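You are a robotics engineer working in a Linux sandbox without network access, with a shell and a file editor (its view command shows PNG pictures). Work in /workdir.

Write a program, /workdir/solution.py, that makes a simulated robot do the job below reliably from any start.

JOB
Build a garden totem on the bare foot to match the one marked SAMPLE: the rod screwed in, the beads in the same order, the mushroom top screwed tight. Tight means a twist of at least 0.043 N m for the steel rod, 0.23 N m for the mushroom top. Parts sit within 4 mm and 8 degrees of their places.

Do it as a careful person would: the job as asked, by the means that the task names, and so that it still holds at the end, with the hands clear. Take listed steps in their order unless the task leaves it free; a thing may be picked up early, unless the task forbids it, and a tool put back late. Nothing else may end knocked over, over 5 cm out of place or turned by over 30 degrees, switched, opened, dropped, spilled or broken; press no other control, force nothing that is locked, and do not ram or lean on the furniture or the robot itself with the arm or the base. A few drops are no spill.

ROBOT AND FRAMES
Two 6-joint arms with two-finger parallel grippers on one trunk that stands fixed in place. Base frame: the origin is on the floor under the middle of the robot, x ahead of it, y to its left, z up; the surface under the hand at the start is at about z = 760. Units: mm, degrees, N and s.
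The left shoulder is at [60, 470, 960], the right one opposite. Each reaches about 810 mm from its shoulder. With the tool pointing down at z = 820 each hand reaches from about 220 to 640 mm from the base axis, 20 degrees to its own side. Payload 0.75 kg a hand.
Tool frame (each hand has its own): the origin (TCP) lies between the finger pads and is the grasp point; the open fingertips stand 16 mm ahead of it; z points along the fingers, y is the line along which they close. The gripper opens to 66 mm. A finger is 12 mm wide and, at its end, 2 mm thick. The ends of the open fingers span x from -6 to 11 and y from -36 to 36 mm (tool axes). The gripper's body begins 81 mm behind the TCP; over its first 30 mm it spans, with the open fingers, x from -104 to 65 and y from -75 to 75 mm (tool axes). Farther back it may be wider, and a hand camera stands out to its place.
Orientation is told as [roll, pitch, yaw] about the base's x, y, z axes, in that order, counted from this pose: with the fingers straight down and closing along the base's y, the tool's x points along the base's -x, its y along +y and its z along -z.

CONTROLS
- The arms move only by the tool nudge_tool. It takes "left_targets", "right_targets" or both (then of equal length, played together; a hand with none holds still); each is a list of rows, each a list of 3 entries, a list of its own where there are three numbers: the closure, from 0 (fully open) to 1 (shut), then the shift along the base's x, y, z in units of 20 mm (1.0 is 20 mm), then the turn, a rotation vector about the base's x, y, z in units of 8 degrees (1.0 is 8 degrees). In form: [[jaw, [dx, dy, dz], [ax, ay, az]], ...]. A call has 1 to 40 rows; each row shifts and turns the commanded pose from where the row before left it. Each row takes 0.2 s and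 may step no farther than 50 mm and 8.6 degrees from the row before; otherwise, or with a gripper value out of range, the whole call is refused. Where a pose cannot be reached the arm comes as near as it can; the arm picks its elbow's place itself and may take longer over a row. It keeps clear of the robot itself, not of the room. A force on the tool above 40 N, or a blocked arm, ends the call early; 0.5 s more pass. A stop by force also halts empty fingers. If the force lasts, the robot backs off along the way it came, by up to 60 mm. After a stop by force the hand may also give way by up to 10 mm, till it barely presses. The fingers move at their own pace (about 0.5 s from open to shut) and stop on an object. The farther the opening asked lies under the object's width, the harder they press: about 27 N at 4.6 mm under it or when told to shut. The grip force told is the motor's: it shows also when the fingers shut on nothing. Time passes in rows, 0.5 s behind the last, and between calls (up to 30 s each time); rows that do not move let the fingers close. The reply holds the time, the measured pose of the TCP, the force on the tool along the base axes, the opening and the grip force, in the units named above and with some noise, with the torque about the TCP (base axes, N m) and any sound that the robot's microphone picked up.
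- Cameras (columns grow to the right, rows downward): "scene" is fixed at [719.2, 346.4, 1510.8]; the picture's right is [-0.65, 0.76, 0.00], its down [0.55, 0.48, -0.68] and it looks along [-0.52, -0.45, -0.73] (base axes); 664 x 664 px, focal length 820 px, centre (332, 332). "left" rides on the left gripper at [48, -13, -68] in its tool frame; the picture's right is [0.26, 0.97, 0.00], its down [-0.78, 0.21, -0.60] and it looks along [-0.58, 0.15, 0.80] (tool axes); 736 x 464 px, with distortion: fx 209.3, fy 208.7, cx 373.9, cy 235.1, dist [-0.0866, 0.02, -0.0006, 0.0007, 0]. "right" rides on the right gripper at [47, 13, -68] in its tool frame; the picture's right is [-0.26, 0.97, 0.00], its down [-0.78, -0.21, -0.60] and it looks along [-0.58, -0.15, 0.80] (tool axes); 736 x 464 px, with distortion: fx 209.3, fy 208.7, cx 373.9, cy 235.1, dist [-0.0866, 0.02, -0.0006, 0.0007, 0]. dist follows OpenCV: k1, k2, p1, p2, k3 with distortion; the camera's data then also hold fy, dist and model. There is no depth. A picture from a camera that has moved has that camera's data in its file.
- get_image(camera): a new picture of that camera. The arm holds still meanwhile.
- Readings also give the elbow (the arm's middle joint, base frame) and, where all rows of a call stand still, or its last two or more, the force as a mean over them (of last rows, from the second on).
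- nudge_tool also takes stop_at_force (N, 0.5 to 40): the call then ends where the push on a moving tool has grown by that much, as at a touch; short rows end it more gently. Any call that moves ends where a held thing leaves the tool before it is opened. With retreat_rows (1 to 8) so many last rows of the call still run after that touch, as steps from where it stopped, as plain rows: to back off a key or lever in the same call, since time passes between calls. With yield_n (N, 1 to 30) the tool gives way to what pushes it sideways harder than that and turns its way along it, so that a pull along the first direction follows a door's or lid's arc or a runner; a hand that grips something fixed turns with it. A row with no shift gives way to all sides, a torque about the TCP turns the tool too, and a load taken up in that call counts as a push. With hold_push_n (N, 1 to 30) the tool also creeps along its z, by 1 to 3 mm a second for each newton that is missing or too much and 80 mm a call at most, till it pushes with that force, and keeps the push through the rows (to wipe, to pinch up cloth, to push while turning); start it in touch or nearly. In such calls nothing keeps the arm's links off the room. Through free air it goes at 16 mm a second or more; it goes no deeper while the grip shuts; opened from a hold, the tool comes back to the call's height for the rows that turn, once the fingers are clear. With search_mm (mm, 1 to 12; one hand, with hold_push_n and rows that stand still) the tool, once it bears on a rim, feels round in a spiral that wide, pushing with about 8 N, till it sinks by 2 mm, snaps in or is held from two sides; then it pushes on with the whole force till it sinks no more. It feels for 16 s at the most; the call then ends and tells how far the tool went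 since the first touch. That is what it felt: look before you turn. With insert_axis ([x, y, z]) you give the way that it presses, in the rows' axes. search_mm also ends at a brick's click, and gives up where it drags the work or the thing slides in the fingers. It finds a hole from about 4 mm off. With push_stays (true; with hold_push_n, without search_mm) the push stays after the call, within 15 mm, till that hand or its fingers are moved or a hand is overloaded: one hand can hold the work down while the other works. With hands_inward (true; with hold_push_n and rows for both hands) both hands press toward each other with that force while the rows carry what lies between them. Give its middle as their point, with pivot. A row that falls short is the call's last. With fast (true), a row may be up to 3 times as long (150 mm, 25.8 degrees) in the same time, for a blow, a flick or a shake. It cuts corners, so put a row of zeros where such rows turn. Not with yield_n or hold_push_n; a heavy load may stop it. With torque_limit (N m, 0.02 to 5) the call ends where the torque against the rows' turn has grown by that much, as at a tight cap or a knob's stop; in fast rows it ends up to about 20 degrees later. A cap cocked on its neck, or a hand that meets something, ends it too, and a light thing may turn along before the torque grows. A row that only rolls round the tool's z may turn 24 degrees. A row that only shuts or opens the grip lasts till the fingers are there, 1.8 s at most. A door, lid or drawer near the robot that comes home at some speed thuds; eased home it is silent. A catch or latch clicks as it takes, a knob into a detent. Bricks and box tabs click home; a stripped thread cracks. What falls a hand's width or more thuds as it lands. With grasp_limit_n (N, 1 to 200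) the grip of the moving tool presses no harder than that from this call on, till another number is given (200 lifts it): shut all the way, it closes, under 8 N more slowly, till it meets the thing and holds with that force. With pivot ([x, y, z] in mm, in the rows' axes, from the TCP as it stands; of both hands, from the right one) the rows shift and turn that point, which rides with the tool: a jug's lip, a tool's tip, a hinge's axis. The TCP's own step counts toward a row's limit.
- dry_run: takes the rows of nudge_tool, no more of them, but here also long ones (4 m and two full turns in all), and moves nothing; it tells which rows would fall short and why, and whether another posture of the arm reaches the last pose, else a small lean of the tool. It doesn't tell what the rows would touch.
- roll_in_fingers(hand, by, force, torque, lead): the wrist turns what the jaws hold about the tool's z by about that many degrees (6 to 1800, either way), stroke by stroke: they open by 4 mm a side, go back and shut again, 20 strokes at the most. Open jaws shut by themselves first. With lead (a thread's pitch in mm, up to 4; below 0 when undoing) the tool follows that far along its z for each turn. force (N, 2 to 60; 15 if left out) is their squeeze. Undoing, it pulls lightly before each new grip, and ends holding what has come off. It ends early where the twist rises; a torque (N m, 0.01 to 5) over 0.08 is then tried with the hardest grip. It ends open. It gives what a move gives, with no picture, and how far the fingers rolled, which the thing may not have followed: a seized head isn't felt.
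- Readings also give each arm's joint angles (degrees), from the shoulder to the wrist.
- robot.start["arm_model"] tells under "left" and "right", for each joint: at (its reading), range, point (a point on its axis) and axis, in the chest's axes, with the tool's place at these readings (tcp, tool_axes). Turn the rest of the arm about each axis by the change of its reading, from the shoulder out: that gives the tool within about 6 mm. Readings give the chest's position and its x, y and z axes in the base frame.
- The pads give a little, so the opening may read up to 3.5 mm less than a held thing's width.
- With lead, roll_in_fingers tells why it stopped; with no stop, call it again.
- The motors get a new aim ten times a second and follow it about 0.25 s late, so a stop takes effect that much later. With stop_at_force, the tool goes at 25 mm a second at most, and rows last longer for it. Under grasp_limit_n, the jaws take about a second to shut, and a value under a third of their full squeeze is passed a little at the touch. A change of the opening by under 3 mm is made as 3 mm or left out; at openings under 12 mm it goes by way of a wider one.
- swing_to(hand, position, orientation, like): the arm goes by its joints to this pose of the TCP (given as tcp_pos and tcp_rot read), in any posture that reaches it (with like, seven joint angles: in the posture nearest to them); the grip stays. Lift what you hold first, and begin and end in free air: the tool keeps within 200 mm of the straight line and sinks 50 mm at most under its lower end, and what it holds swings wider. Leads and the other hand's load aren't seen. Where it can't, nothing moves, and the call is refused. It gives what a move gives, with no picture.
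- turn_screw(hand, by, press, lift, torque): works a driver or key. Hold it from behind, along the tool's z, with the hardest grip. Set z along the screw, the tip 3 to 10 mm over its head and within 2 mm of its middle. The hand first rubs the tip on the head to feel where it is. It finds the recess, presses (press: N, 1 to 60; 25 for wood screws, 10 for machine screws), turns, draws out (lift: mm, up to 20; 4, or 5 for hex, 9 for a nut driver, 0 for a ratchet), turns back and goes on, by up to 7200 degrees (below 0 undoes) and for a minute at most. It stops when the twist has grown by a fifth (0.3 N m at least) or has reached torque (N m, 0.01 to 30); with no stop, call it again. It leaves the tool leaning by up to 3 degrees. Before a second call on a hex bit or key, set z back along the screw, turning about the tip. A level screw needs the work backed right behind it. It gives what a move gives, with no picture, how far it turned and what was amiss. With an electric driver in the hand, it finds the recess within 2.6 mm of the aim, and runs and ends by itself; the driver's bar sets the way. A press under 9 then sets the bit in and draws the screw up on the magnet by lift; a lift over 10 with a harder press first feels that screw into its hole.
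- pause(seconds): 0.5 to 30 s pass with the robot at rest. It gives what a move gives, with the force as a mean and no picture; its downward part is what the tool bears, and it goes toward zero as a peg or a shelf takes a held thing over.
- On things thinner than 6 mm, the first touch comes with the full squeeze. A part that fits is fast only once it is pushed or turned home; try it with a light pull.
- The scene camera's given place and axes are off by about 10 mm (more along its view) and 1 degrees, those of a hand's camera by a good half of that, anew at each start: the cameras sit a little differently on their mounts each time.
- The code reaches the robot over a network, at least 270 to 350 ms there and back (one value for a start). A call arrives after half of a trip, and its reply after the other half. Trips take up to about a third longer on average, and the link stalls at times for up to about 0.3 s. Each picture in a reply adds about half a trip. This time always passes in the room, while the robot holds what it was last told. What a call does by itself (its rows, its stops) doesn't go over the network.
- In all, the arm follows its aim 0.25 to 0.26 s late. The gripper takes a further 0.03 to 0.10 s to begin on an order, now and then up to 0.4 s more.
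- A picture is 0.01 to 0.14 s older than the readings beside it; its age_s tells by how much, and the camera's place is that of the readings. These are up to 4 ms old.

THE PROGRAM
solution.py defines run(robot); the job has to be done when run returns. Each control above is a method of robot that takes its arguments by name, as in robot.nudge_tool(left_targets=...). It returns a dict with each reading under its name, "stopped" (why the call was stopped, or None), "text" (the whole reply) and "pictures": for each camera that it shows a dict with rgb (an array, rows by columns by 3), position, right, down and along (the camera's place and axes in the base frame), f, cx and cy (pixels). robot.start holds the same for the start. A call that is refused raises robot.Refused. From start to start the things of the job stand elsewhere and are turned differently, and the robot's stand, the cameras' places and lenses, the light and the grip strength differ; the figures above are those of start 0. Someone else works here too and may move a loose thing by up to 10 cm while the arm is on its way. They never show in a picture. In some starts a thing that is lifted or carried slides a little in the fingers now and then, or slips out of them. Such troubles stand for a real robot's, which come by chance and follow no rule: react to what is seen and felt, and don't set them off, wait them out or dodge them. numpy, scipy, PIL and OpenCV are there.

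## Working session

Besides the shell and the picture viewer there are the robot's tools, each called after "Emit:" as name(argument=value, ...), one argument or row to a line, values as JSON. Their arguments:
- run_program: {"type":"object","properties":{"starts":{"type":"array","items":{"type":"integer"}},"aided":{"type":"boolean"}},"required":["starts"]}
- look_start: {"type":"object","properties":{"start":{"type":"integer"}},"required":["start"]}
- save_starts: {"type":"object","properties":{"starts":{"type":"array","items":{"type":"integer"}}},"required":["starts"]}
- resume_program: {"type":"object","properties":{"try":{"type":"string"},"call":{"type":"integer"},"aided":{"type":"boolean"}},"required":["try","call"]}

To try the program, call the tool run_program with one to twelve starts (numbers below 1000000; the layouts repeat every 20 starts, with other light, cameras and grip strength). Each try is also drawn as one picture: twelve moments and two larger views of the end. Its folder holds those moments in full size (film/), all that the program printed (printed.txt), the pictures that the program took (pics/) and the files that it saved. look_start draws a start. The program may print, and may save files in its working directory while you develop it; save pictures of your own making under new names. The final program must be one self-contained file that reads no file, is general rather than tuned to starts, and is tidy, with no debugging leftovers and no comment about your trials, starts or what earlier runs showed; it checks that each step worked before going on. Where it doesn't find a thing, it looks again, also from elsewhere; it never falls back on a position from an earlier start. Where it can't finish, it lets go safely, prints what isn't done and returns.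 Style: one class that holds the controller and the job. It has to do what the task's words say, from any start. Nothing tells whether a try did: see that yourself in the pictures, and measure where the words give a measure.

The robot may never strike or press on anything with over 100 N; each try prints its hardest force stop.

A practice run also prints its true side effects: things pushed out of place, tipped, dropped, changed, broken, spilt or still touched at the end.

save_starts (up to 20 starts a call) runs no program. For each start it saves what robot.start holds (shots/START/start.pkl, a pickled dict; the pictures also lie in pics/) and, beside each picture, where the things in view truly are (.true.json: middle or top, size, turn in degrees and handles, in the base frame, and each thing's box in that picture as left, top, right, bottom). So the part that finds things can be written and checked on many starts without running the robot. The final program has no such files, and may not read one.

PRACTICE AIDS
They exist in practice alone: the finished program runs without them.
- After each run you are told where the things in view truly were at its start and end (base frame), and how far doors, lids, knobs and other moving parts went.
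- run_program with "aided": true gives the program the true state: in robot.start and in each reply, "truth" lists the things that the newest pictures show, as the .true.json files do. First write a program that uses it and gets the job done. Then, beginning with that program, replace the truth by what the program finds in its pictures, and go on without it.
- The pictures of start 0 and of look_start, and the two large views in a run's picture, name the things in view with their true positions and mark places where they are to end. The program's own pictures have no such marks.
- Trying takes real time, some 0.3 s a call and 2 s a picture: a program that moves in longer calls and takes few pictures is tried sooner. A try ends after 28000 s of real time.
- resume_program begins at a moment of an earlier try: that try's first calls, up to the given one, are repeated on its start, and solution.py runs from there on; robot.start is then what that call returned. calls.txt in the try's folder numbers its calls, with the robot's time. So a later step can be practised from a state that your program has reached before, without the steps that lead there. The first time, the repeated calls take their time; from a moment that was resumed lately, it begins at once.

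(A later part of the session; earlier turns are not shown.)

View /workdir/runs/060_start1040/film.png

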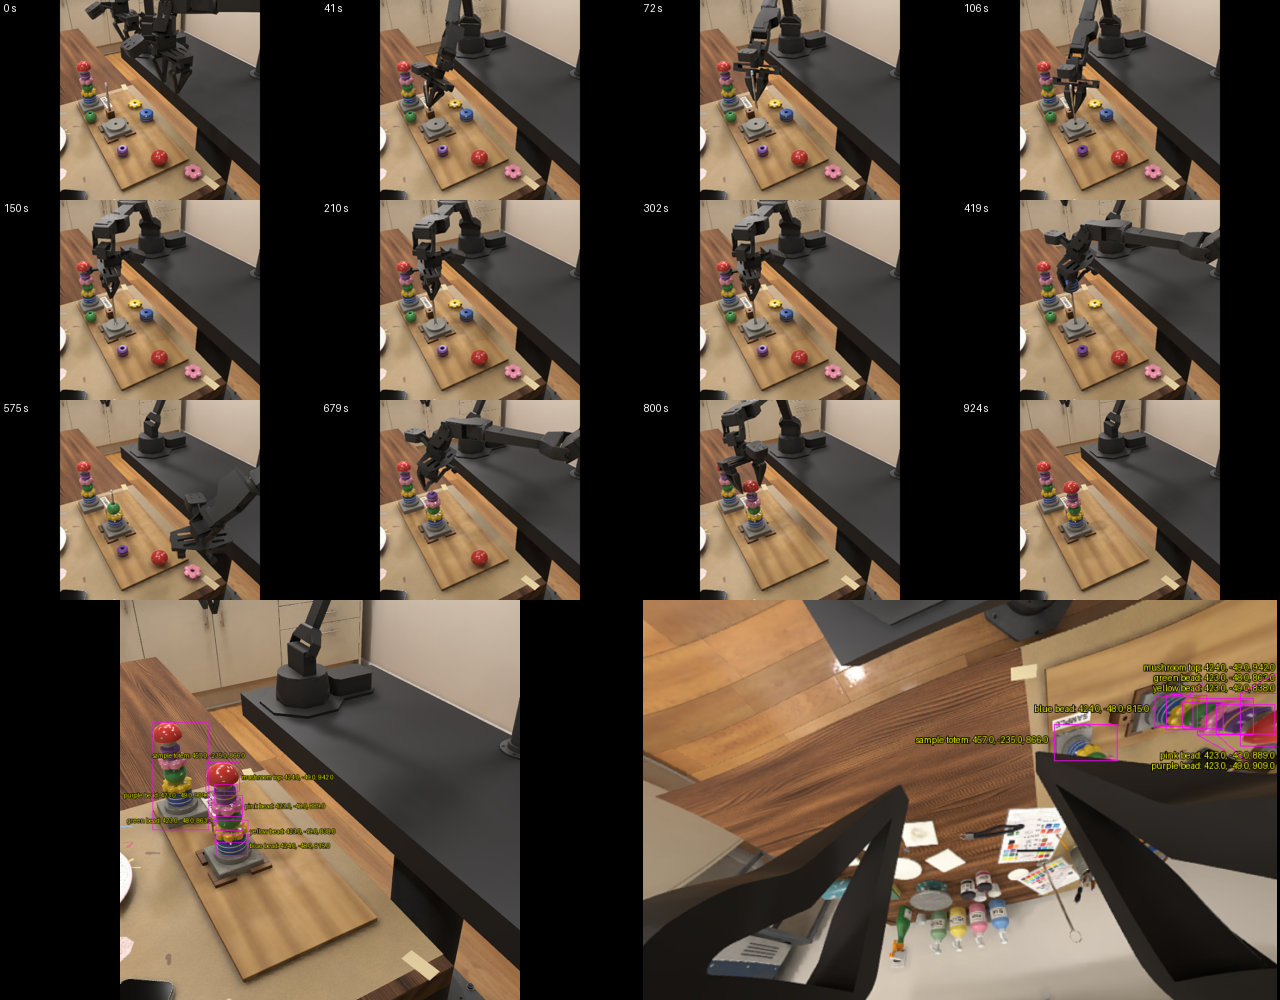

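View /workdir/pics/final_ends_0.png

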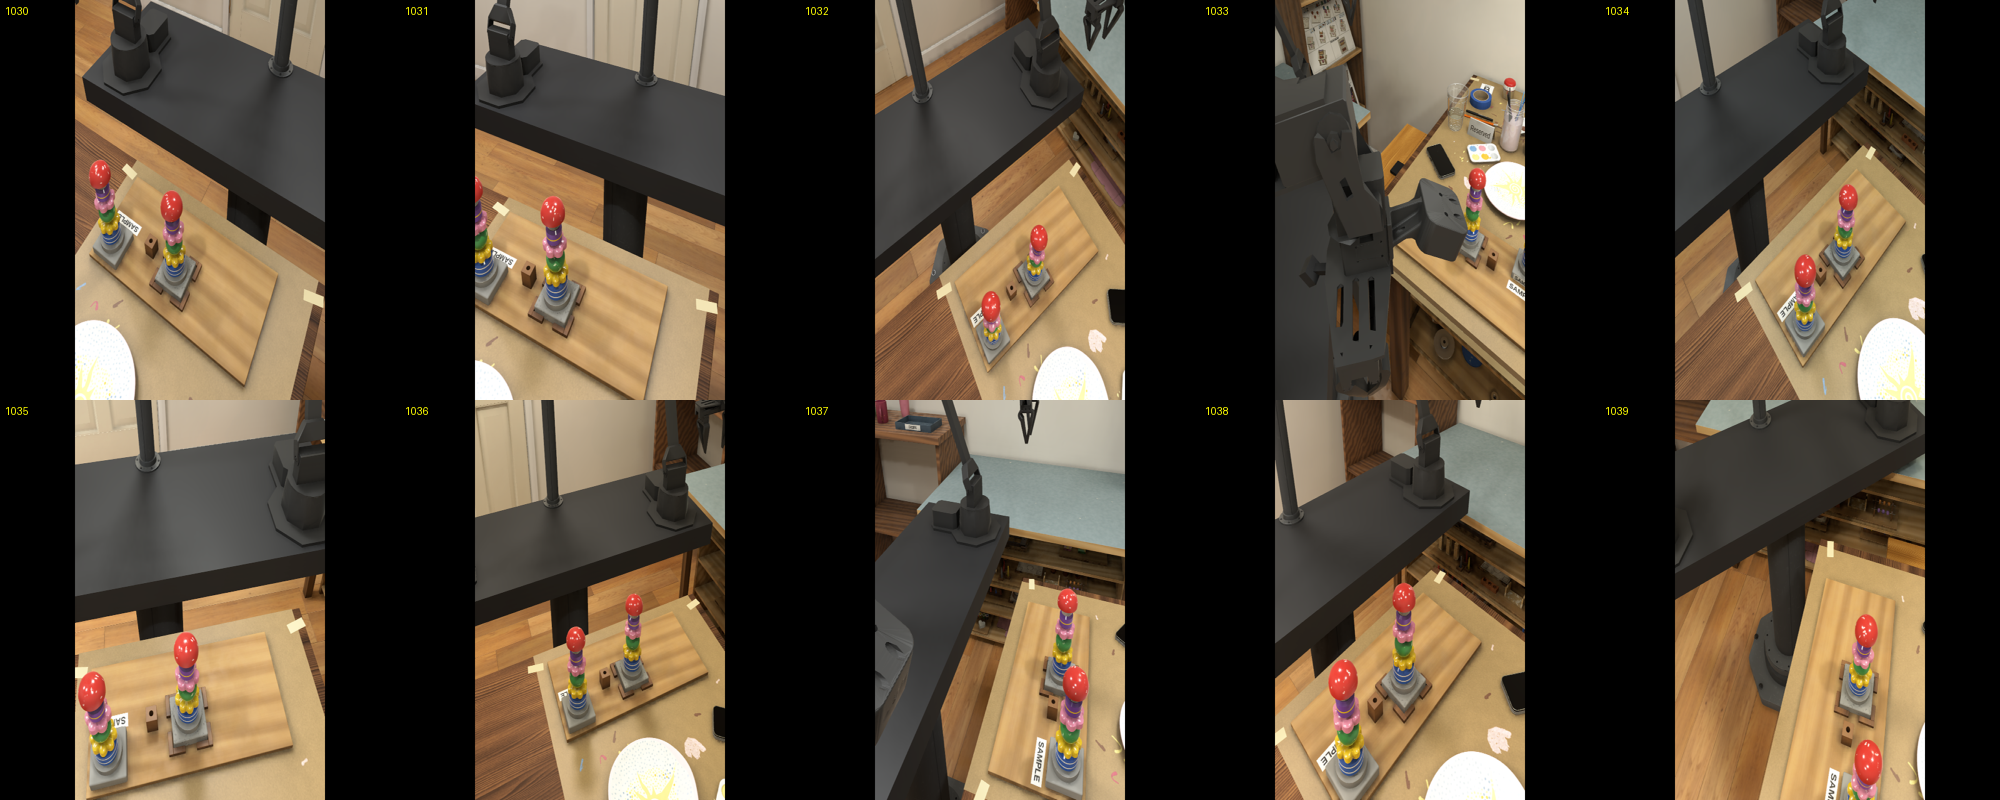

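View /workdir/pics/final_ends_1.png

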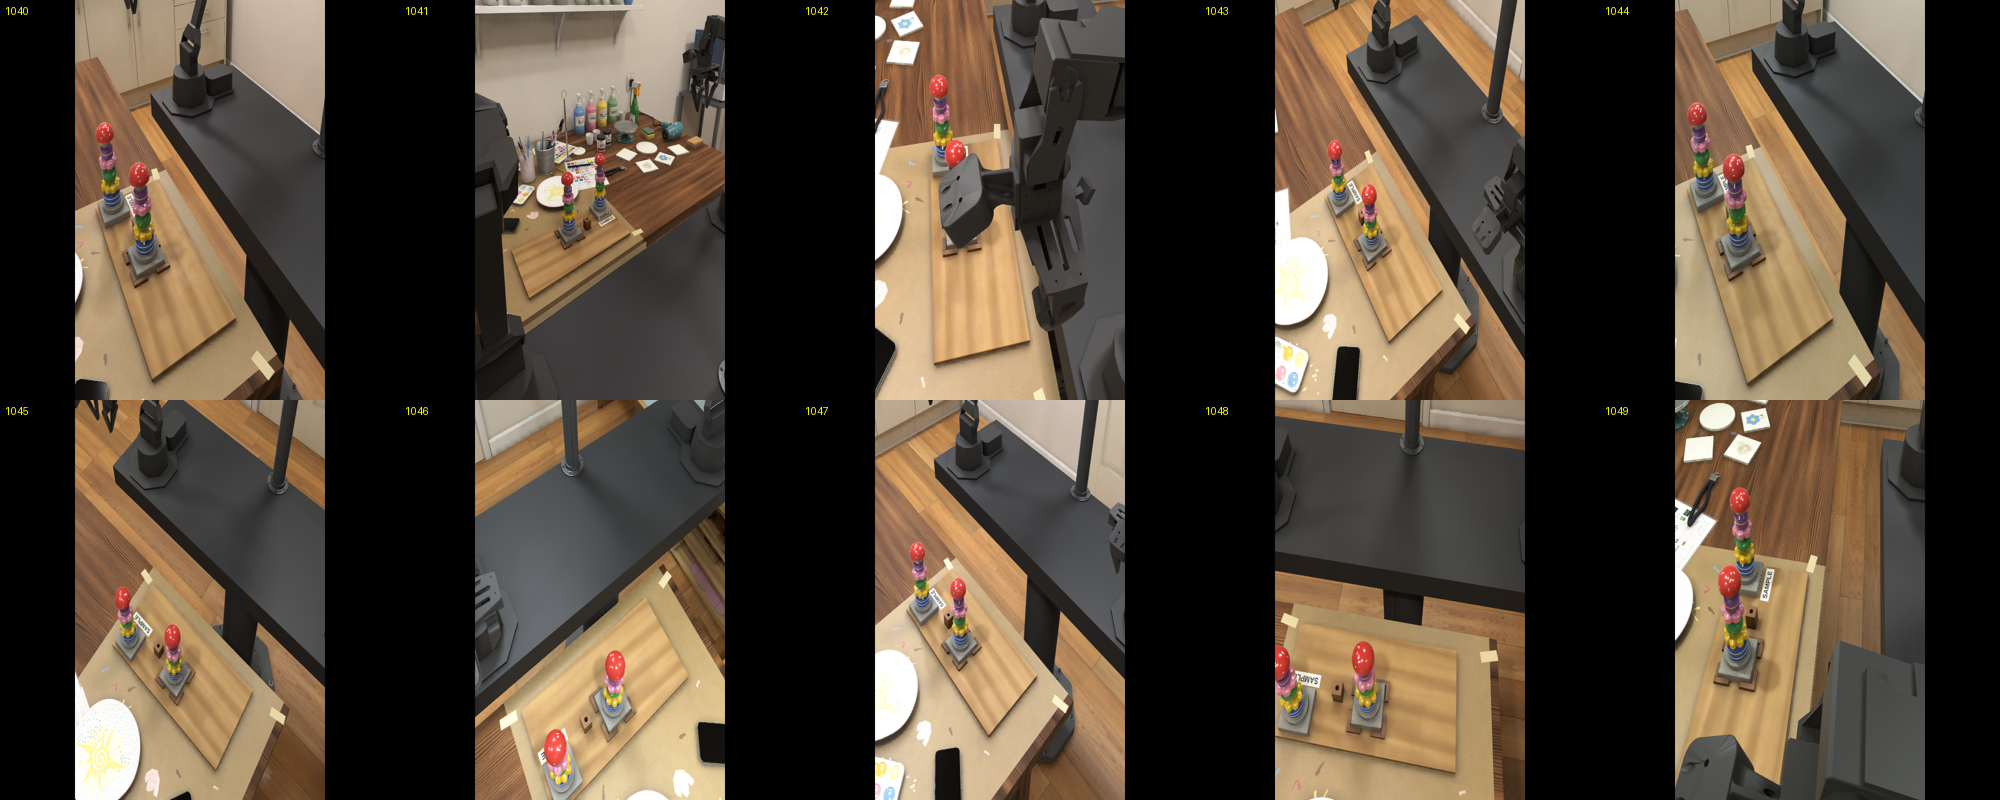

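```bash
cd /workdir; grep -n "^    def \|^def \|^class " solution.py | tail -70; grep -n "print(" solution.py
```

```text
1033:def opening_for(part):
1037:def grasp_with(part, pose, axes, maps):
1047:def times_tried(pose, earlier):
1052:def pinched(pose, tool):
1059:def likely_holds(part, held):
1068:def release_height(part, held, axes, seat):
1090:class TotemBuilder:
1093:    def __init__(self, robot):
1105:    def joints(self, arm):
1108:    def tool(self, arm):
1111:    def reading(self, arm, name):
1114:    def anchor(self, arm):
1125:    def nudge(self, arm, steps, **options):
1137:    def send(self, arm, commands, fast=False, **options):
1147:    def steer(self, arm, route, free=True, **options):
1168:    def slide(self, arm, place, axes, step=25.0, free=True):
1171:    def travel(self, arm, place, axes):
1179:    def park(self, arm):
1185:    def settle(self, arm, place, axes, point=GRIP_POINT, leeway=0.8, tries=5):
1205:    def sink(self, arm, place, axes, depths):
1214:    def set_jaws(self, arm, opening, force=FULL_GRIP):
1218:    def grips(self, arm, part):
1221:    def bodies(self, *without):
1224:    def maps(self, *without):
1227:    def load_points(self, arm):
1233:    def photograph(self, arm):
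1236:    def carried(self, arm):
1242:    def scenery(self, arm, *without):
1245:    def align(self, arm, view, model, doubt, rough):
1266:    def lock_on(self, arm, view, boards):
1278:    def look(self, arm):
1291:    def note_parts(self, arm, view):
1300:    def find_board(self):
1321:    def view_spot(self, spot, distance, lean, aside=0.0):
1338:    def read_sample(self):
1346:    def find(self, part):
1357:    def forget(self, part):
1360:    def look_at_foot(self, arm):
1366:    def check_hold(self, arm):
1374:    def seat(self, part):
1383:    def plan_placing(self, arm, part, held, maps):
1398:    def plan_grasp(self, part, pose):
1429:    def plan_strokes(self, part):
1450:    def approach(self, part, slack):
1487:    def pick_up(self, part):
1502:    def draw_out(self, arm):
1515:    def let_go(self, arm, clear_at):
1523:    def plan_setting_down(self, arm):
1546:    def set_down(self, arm):
1555:    def bring_over_foot(self, part):
1572:    def place_over(self, arm, axes, gap):
1576:    def depth_in(self, arm):
1584:    def feel_length(self, arm, axes):
1597:    def touch_down(self, arm, axes, depth):
1610:    def enter(self, part, depth, enough):
1624:    def height_on_totem(self, view, part):
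1632:    def confirm(self, view, part):
1638:    def add(self, part):
1659:    def sweep(self, plan, orientations, height, **options):
1664:    def stroke(self, plan, part, height, force, push, **limit):
1678:    def spare_thread(self, part):
1689:    def begin_strokes(self, plan, part, height):
1703:    def tighten_rod(self):
1717:    def tighten_top(self):
1734:    def recover(self):
1746:    def attempt(self, step, *parts):
1758:    def withdraw(self):
1765:    def steps(self):
1775:    def build(self):
1784:def run(robot):
1755:                print("Trouble:", trouble)
1779:                print("Not done:", ", ".join([name] + [later[0] for later in steps]))
```

```bash
cd /workdir; sed -n 1655,1785p solution.py; grep -n "TIGHT\|TWIST" solution.py | head
```

```text
            raise RuntimeError("the " + part.name + " doesn't show on the totem")

    # Screwing

    def sweep(self, plan, orientations, height, **options):
        """Swings the tool round the totem's axis."""
        route = [joints_for(plan.arm, self.foot + Z * height - axes @ TURNING_POINT, axes) for axes in orientations]
        self.steer(plan.arm, route, fast=plan.fast, **options)

    def stroke(self, plan, part, height, force, push, **limit):
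        """Grips at this height, turns clockwise, lets go and turns back; True if the twist ended the turn."""
        arm, axes = plan.arm, plan.sweep[0]
        self.settle(arm, self.foot + Z * height - axes @ TURNING_POINT, axes, TURNING_POINT, 1.3, 3)
        self.set_jaws(arm, 0, force)
        if not self.grips(arm, part):
            raise RuntimeError("the fingers missed the " + part.name)
        self.sweep(plan, plan.sweep[1:], height - push, free=False, **limit)
        tight = "torque" in (self.reply["stopped"] or "")
        self.set_jaws(arm, min(2 * part.radius + 13, FULL_OPENING))
        reached = np.argmax([(axes * self.tool(arm).axes).sum() for axes in plan.sweep])
        self.sweep(plan, plan.sweep[max(reached - 1, 0)::-1], height)
        return tight

    def spare_thread(self, part):
        """Looks from the side how far a part still stands over its seat."""
        for arm in self.arms:
            if arm.opening < FULL_OPENING:
                self.set_jaws(arm, FULL_OPENING)
        for aside in (0, 0.6, -0.6):
            spare = self.height_on_totem(self.view_spot(Z * (ROD_TIP - 20), 150, 40 * DEG, aside), part)
            if spare is not None:
                return float(np.clip(spare, 0, part.thread))
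        raise RuntimeError("the " + part.name + " doesn't show on the totem")

    def begin_strokes(self, plan, part, height):
        """Comes down round the part and looks from both ends of a stroke, with the fingers open."""
        arm, middle = plan.arm, len(plan.sweep) // 2
        axes = plan.sweep[middle]
        self.set_jaws(arm, opening_for(part))
        self.travel(arm, self.foot + Z * (height + 55) - axes @ TURNING_POINT, axes)
        self.look_at_foot(arm)
        self.slide(arm, self.foot + Z * height - axes @ TURNING_POINT, axes, 12)
        self.sweep(plan, plan.sweep[middle::-1], height)
        self.look_at_foot(arm)
        self.sweep(plan, plan.sweep[1:], height)
        self.look_at_foot(arm)
        self.sweep(plan, plan.sweep[-2::-1], height)

    def tighten_rod(self):
        """The rod's small twist drowns in the joints' friction: turns on till it shows home, then some more."""
        plan = self.plan_strokes(ROD)
        for _ in range(4):
            spare = self.spare_thread(ROD)
            home, height = spare < 1.5, self.seat(ROD) + ROD.turning_level + spare
            self.begin_strokes(plan, ROD, height)
            for done in np.arange(0, spare + (2.5 if home else 1), PITCH * plan.angle / (2 * np.pi)):
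                self.stroke(plan, ROD, height - min(done, spare), FULL_GRIP, 4 if spare - done > 3 else 1.5)
            if home:
                self.poses[ROD.name] = upright_at(self.foot + Z * self.seat(ROD))
                return
        raise RuntimeError("the rod doesn't go down its thread")

    def tighten_top(self):
        """Turns the top till the twist stops two strokes in a row; grips harder if the fingers slip before."""
        plan, spare = self.plan_strokes(TOP), self.spare_thread(TOP)
        height, force, stops = self.seat(TOP) + TOP.turning_level + spare, 19.0, 0
        self.begin_strokes(plan, TOP, height)
        for done in np.arange(0, 2 * TOP_THREAD, PITCH * plan.angle / (2 * np.pi)):
            tight = self.stroke(plan, TOP, height - min(done, spare), force, 3 if spare - done > 2 else 1.5,
                                torque_limit=1.3 * TOP_TWIST)
            stops = stops + 1 if tight else 0
            if stops == 2:
                break
            force += done > spare + 1.5
        if self.spare_thread(TOP) > 2 or stops < 2:
            raise RuntimeError("the top doesn't screw tight")

    # The job

    def recover(self):
        """After a trouble: notes what has left the fingers, frees empty ones and lifts the hand."""
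        for arm in self.arms:
            if arm.parked:
                continue
            tool = self.tool(arm)
            if arm.part and not self.grips(arm, arm.part):
                self.last_spots[arm.part.name], arm.part = tool.place, None
            if not arm.part:
                self.set_jaws(arm, FULL_OPENING)
            self.slide(arm, tool.place + Z * 30, tool.axes, 10)

    def attempt(self, step, *parts):
        """Does a step; after a trouble, makes things safe and begins it anew. False if it never works."""
        for earlier in range(8):
            try:
                if earlier:
                    self.recover()
                step(*parts)
                return True
            except Exception as trouble:
                print("Trouble:", trouble)
        return False

    def withdraw(self):
        for arm in self.arms:
            if arm.part:
                self.set_down(arm)
            if arm.white is not None:
                self.park(arm)

    def steps(self):
        yield "finding the board", self.find_board
        yield "reading the sample", self.read_sample
        yield "standing the rod in the foot", self.add, ROD
        yield "screwing the rod tight", self.tighten_rod
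        for bead in self.order:
            yield "threading the " + bead.name, self.add, bead
        yield "setting the top on the rod", self.add, TOP
        yield "screwing the top tight", self.tighten_top

    def build(self):
        steps = self.steps()
        for name, *step in steps:
            if not self.attempt(*step):
                print("Not done:", ", ".join([name] + [later[0] for later in steps]))
                self.attempt(self.recover)
        self.attempt(self.withdraw)


def run(robot):
    TotemBuilder(robot).build()
41:TOP_TWIST = 0.23  # N m
1724:                                torque_limit=1.3 * TOP_TWIST)
```

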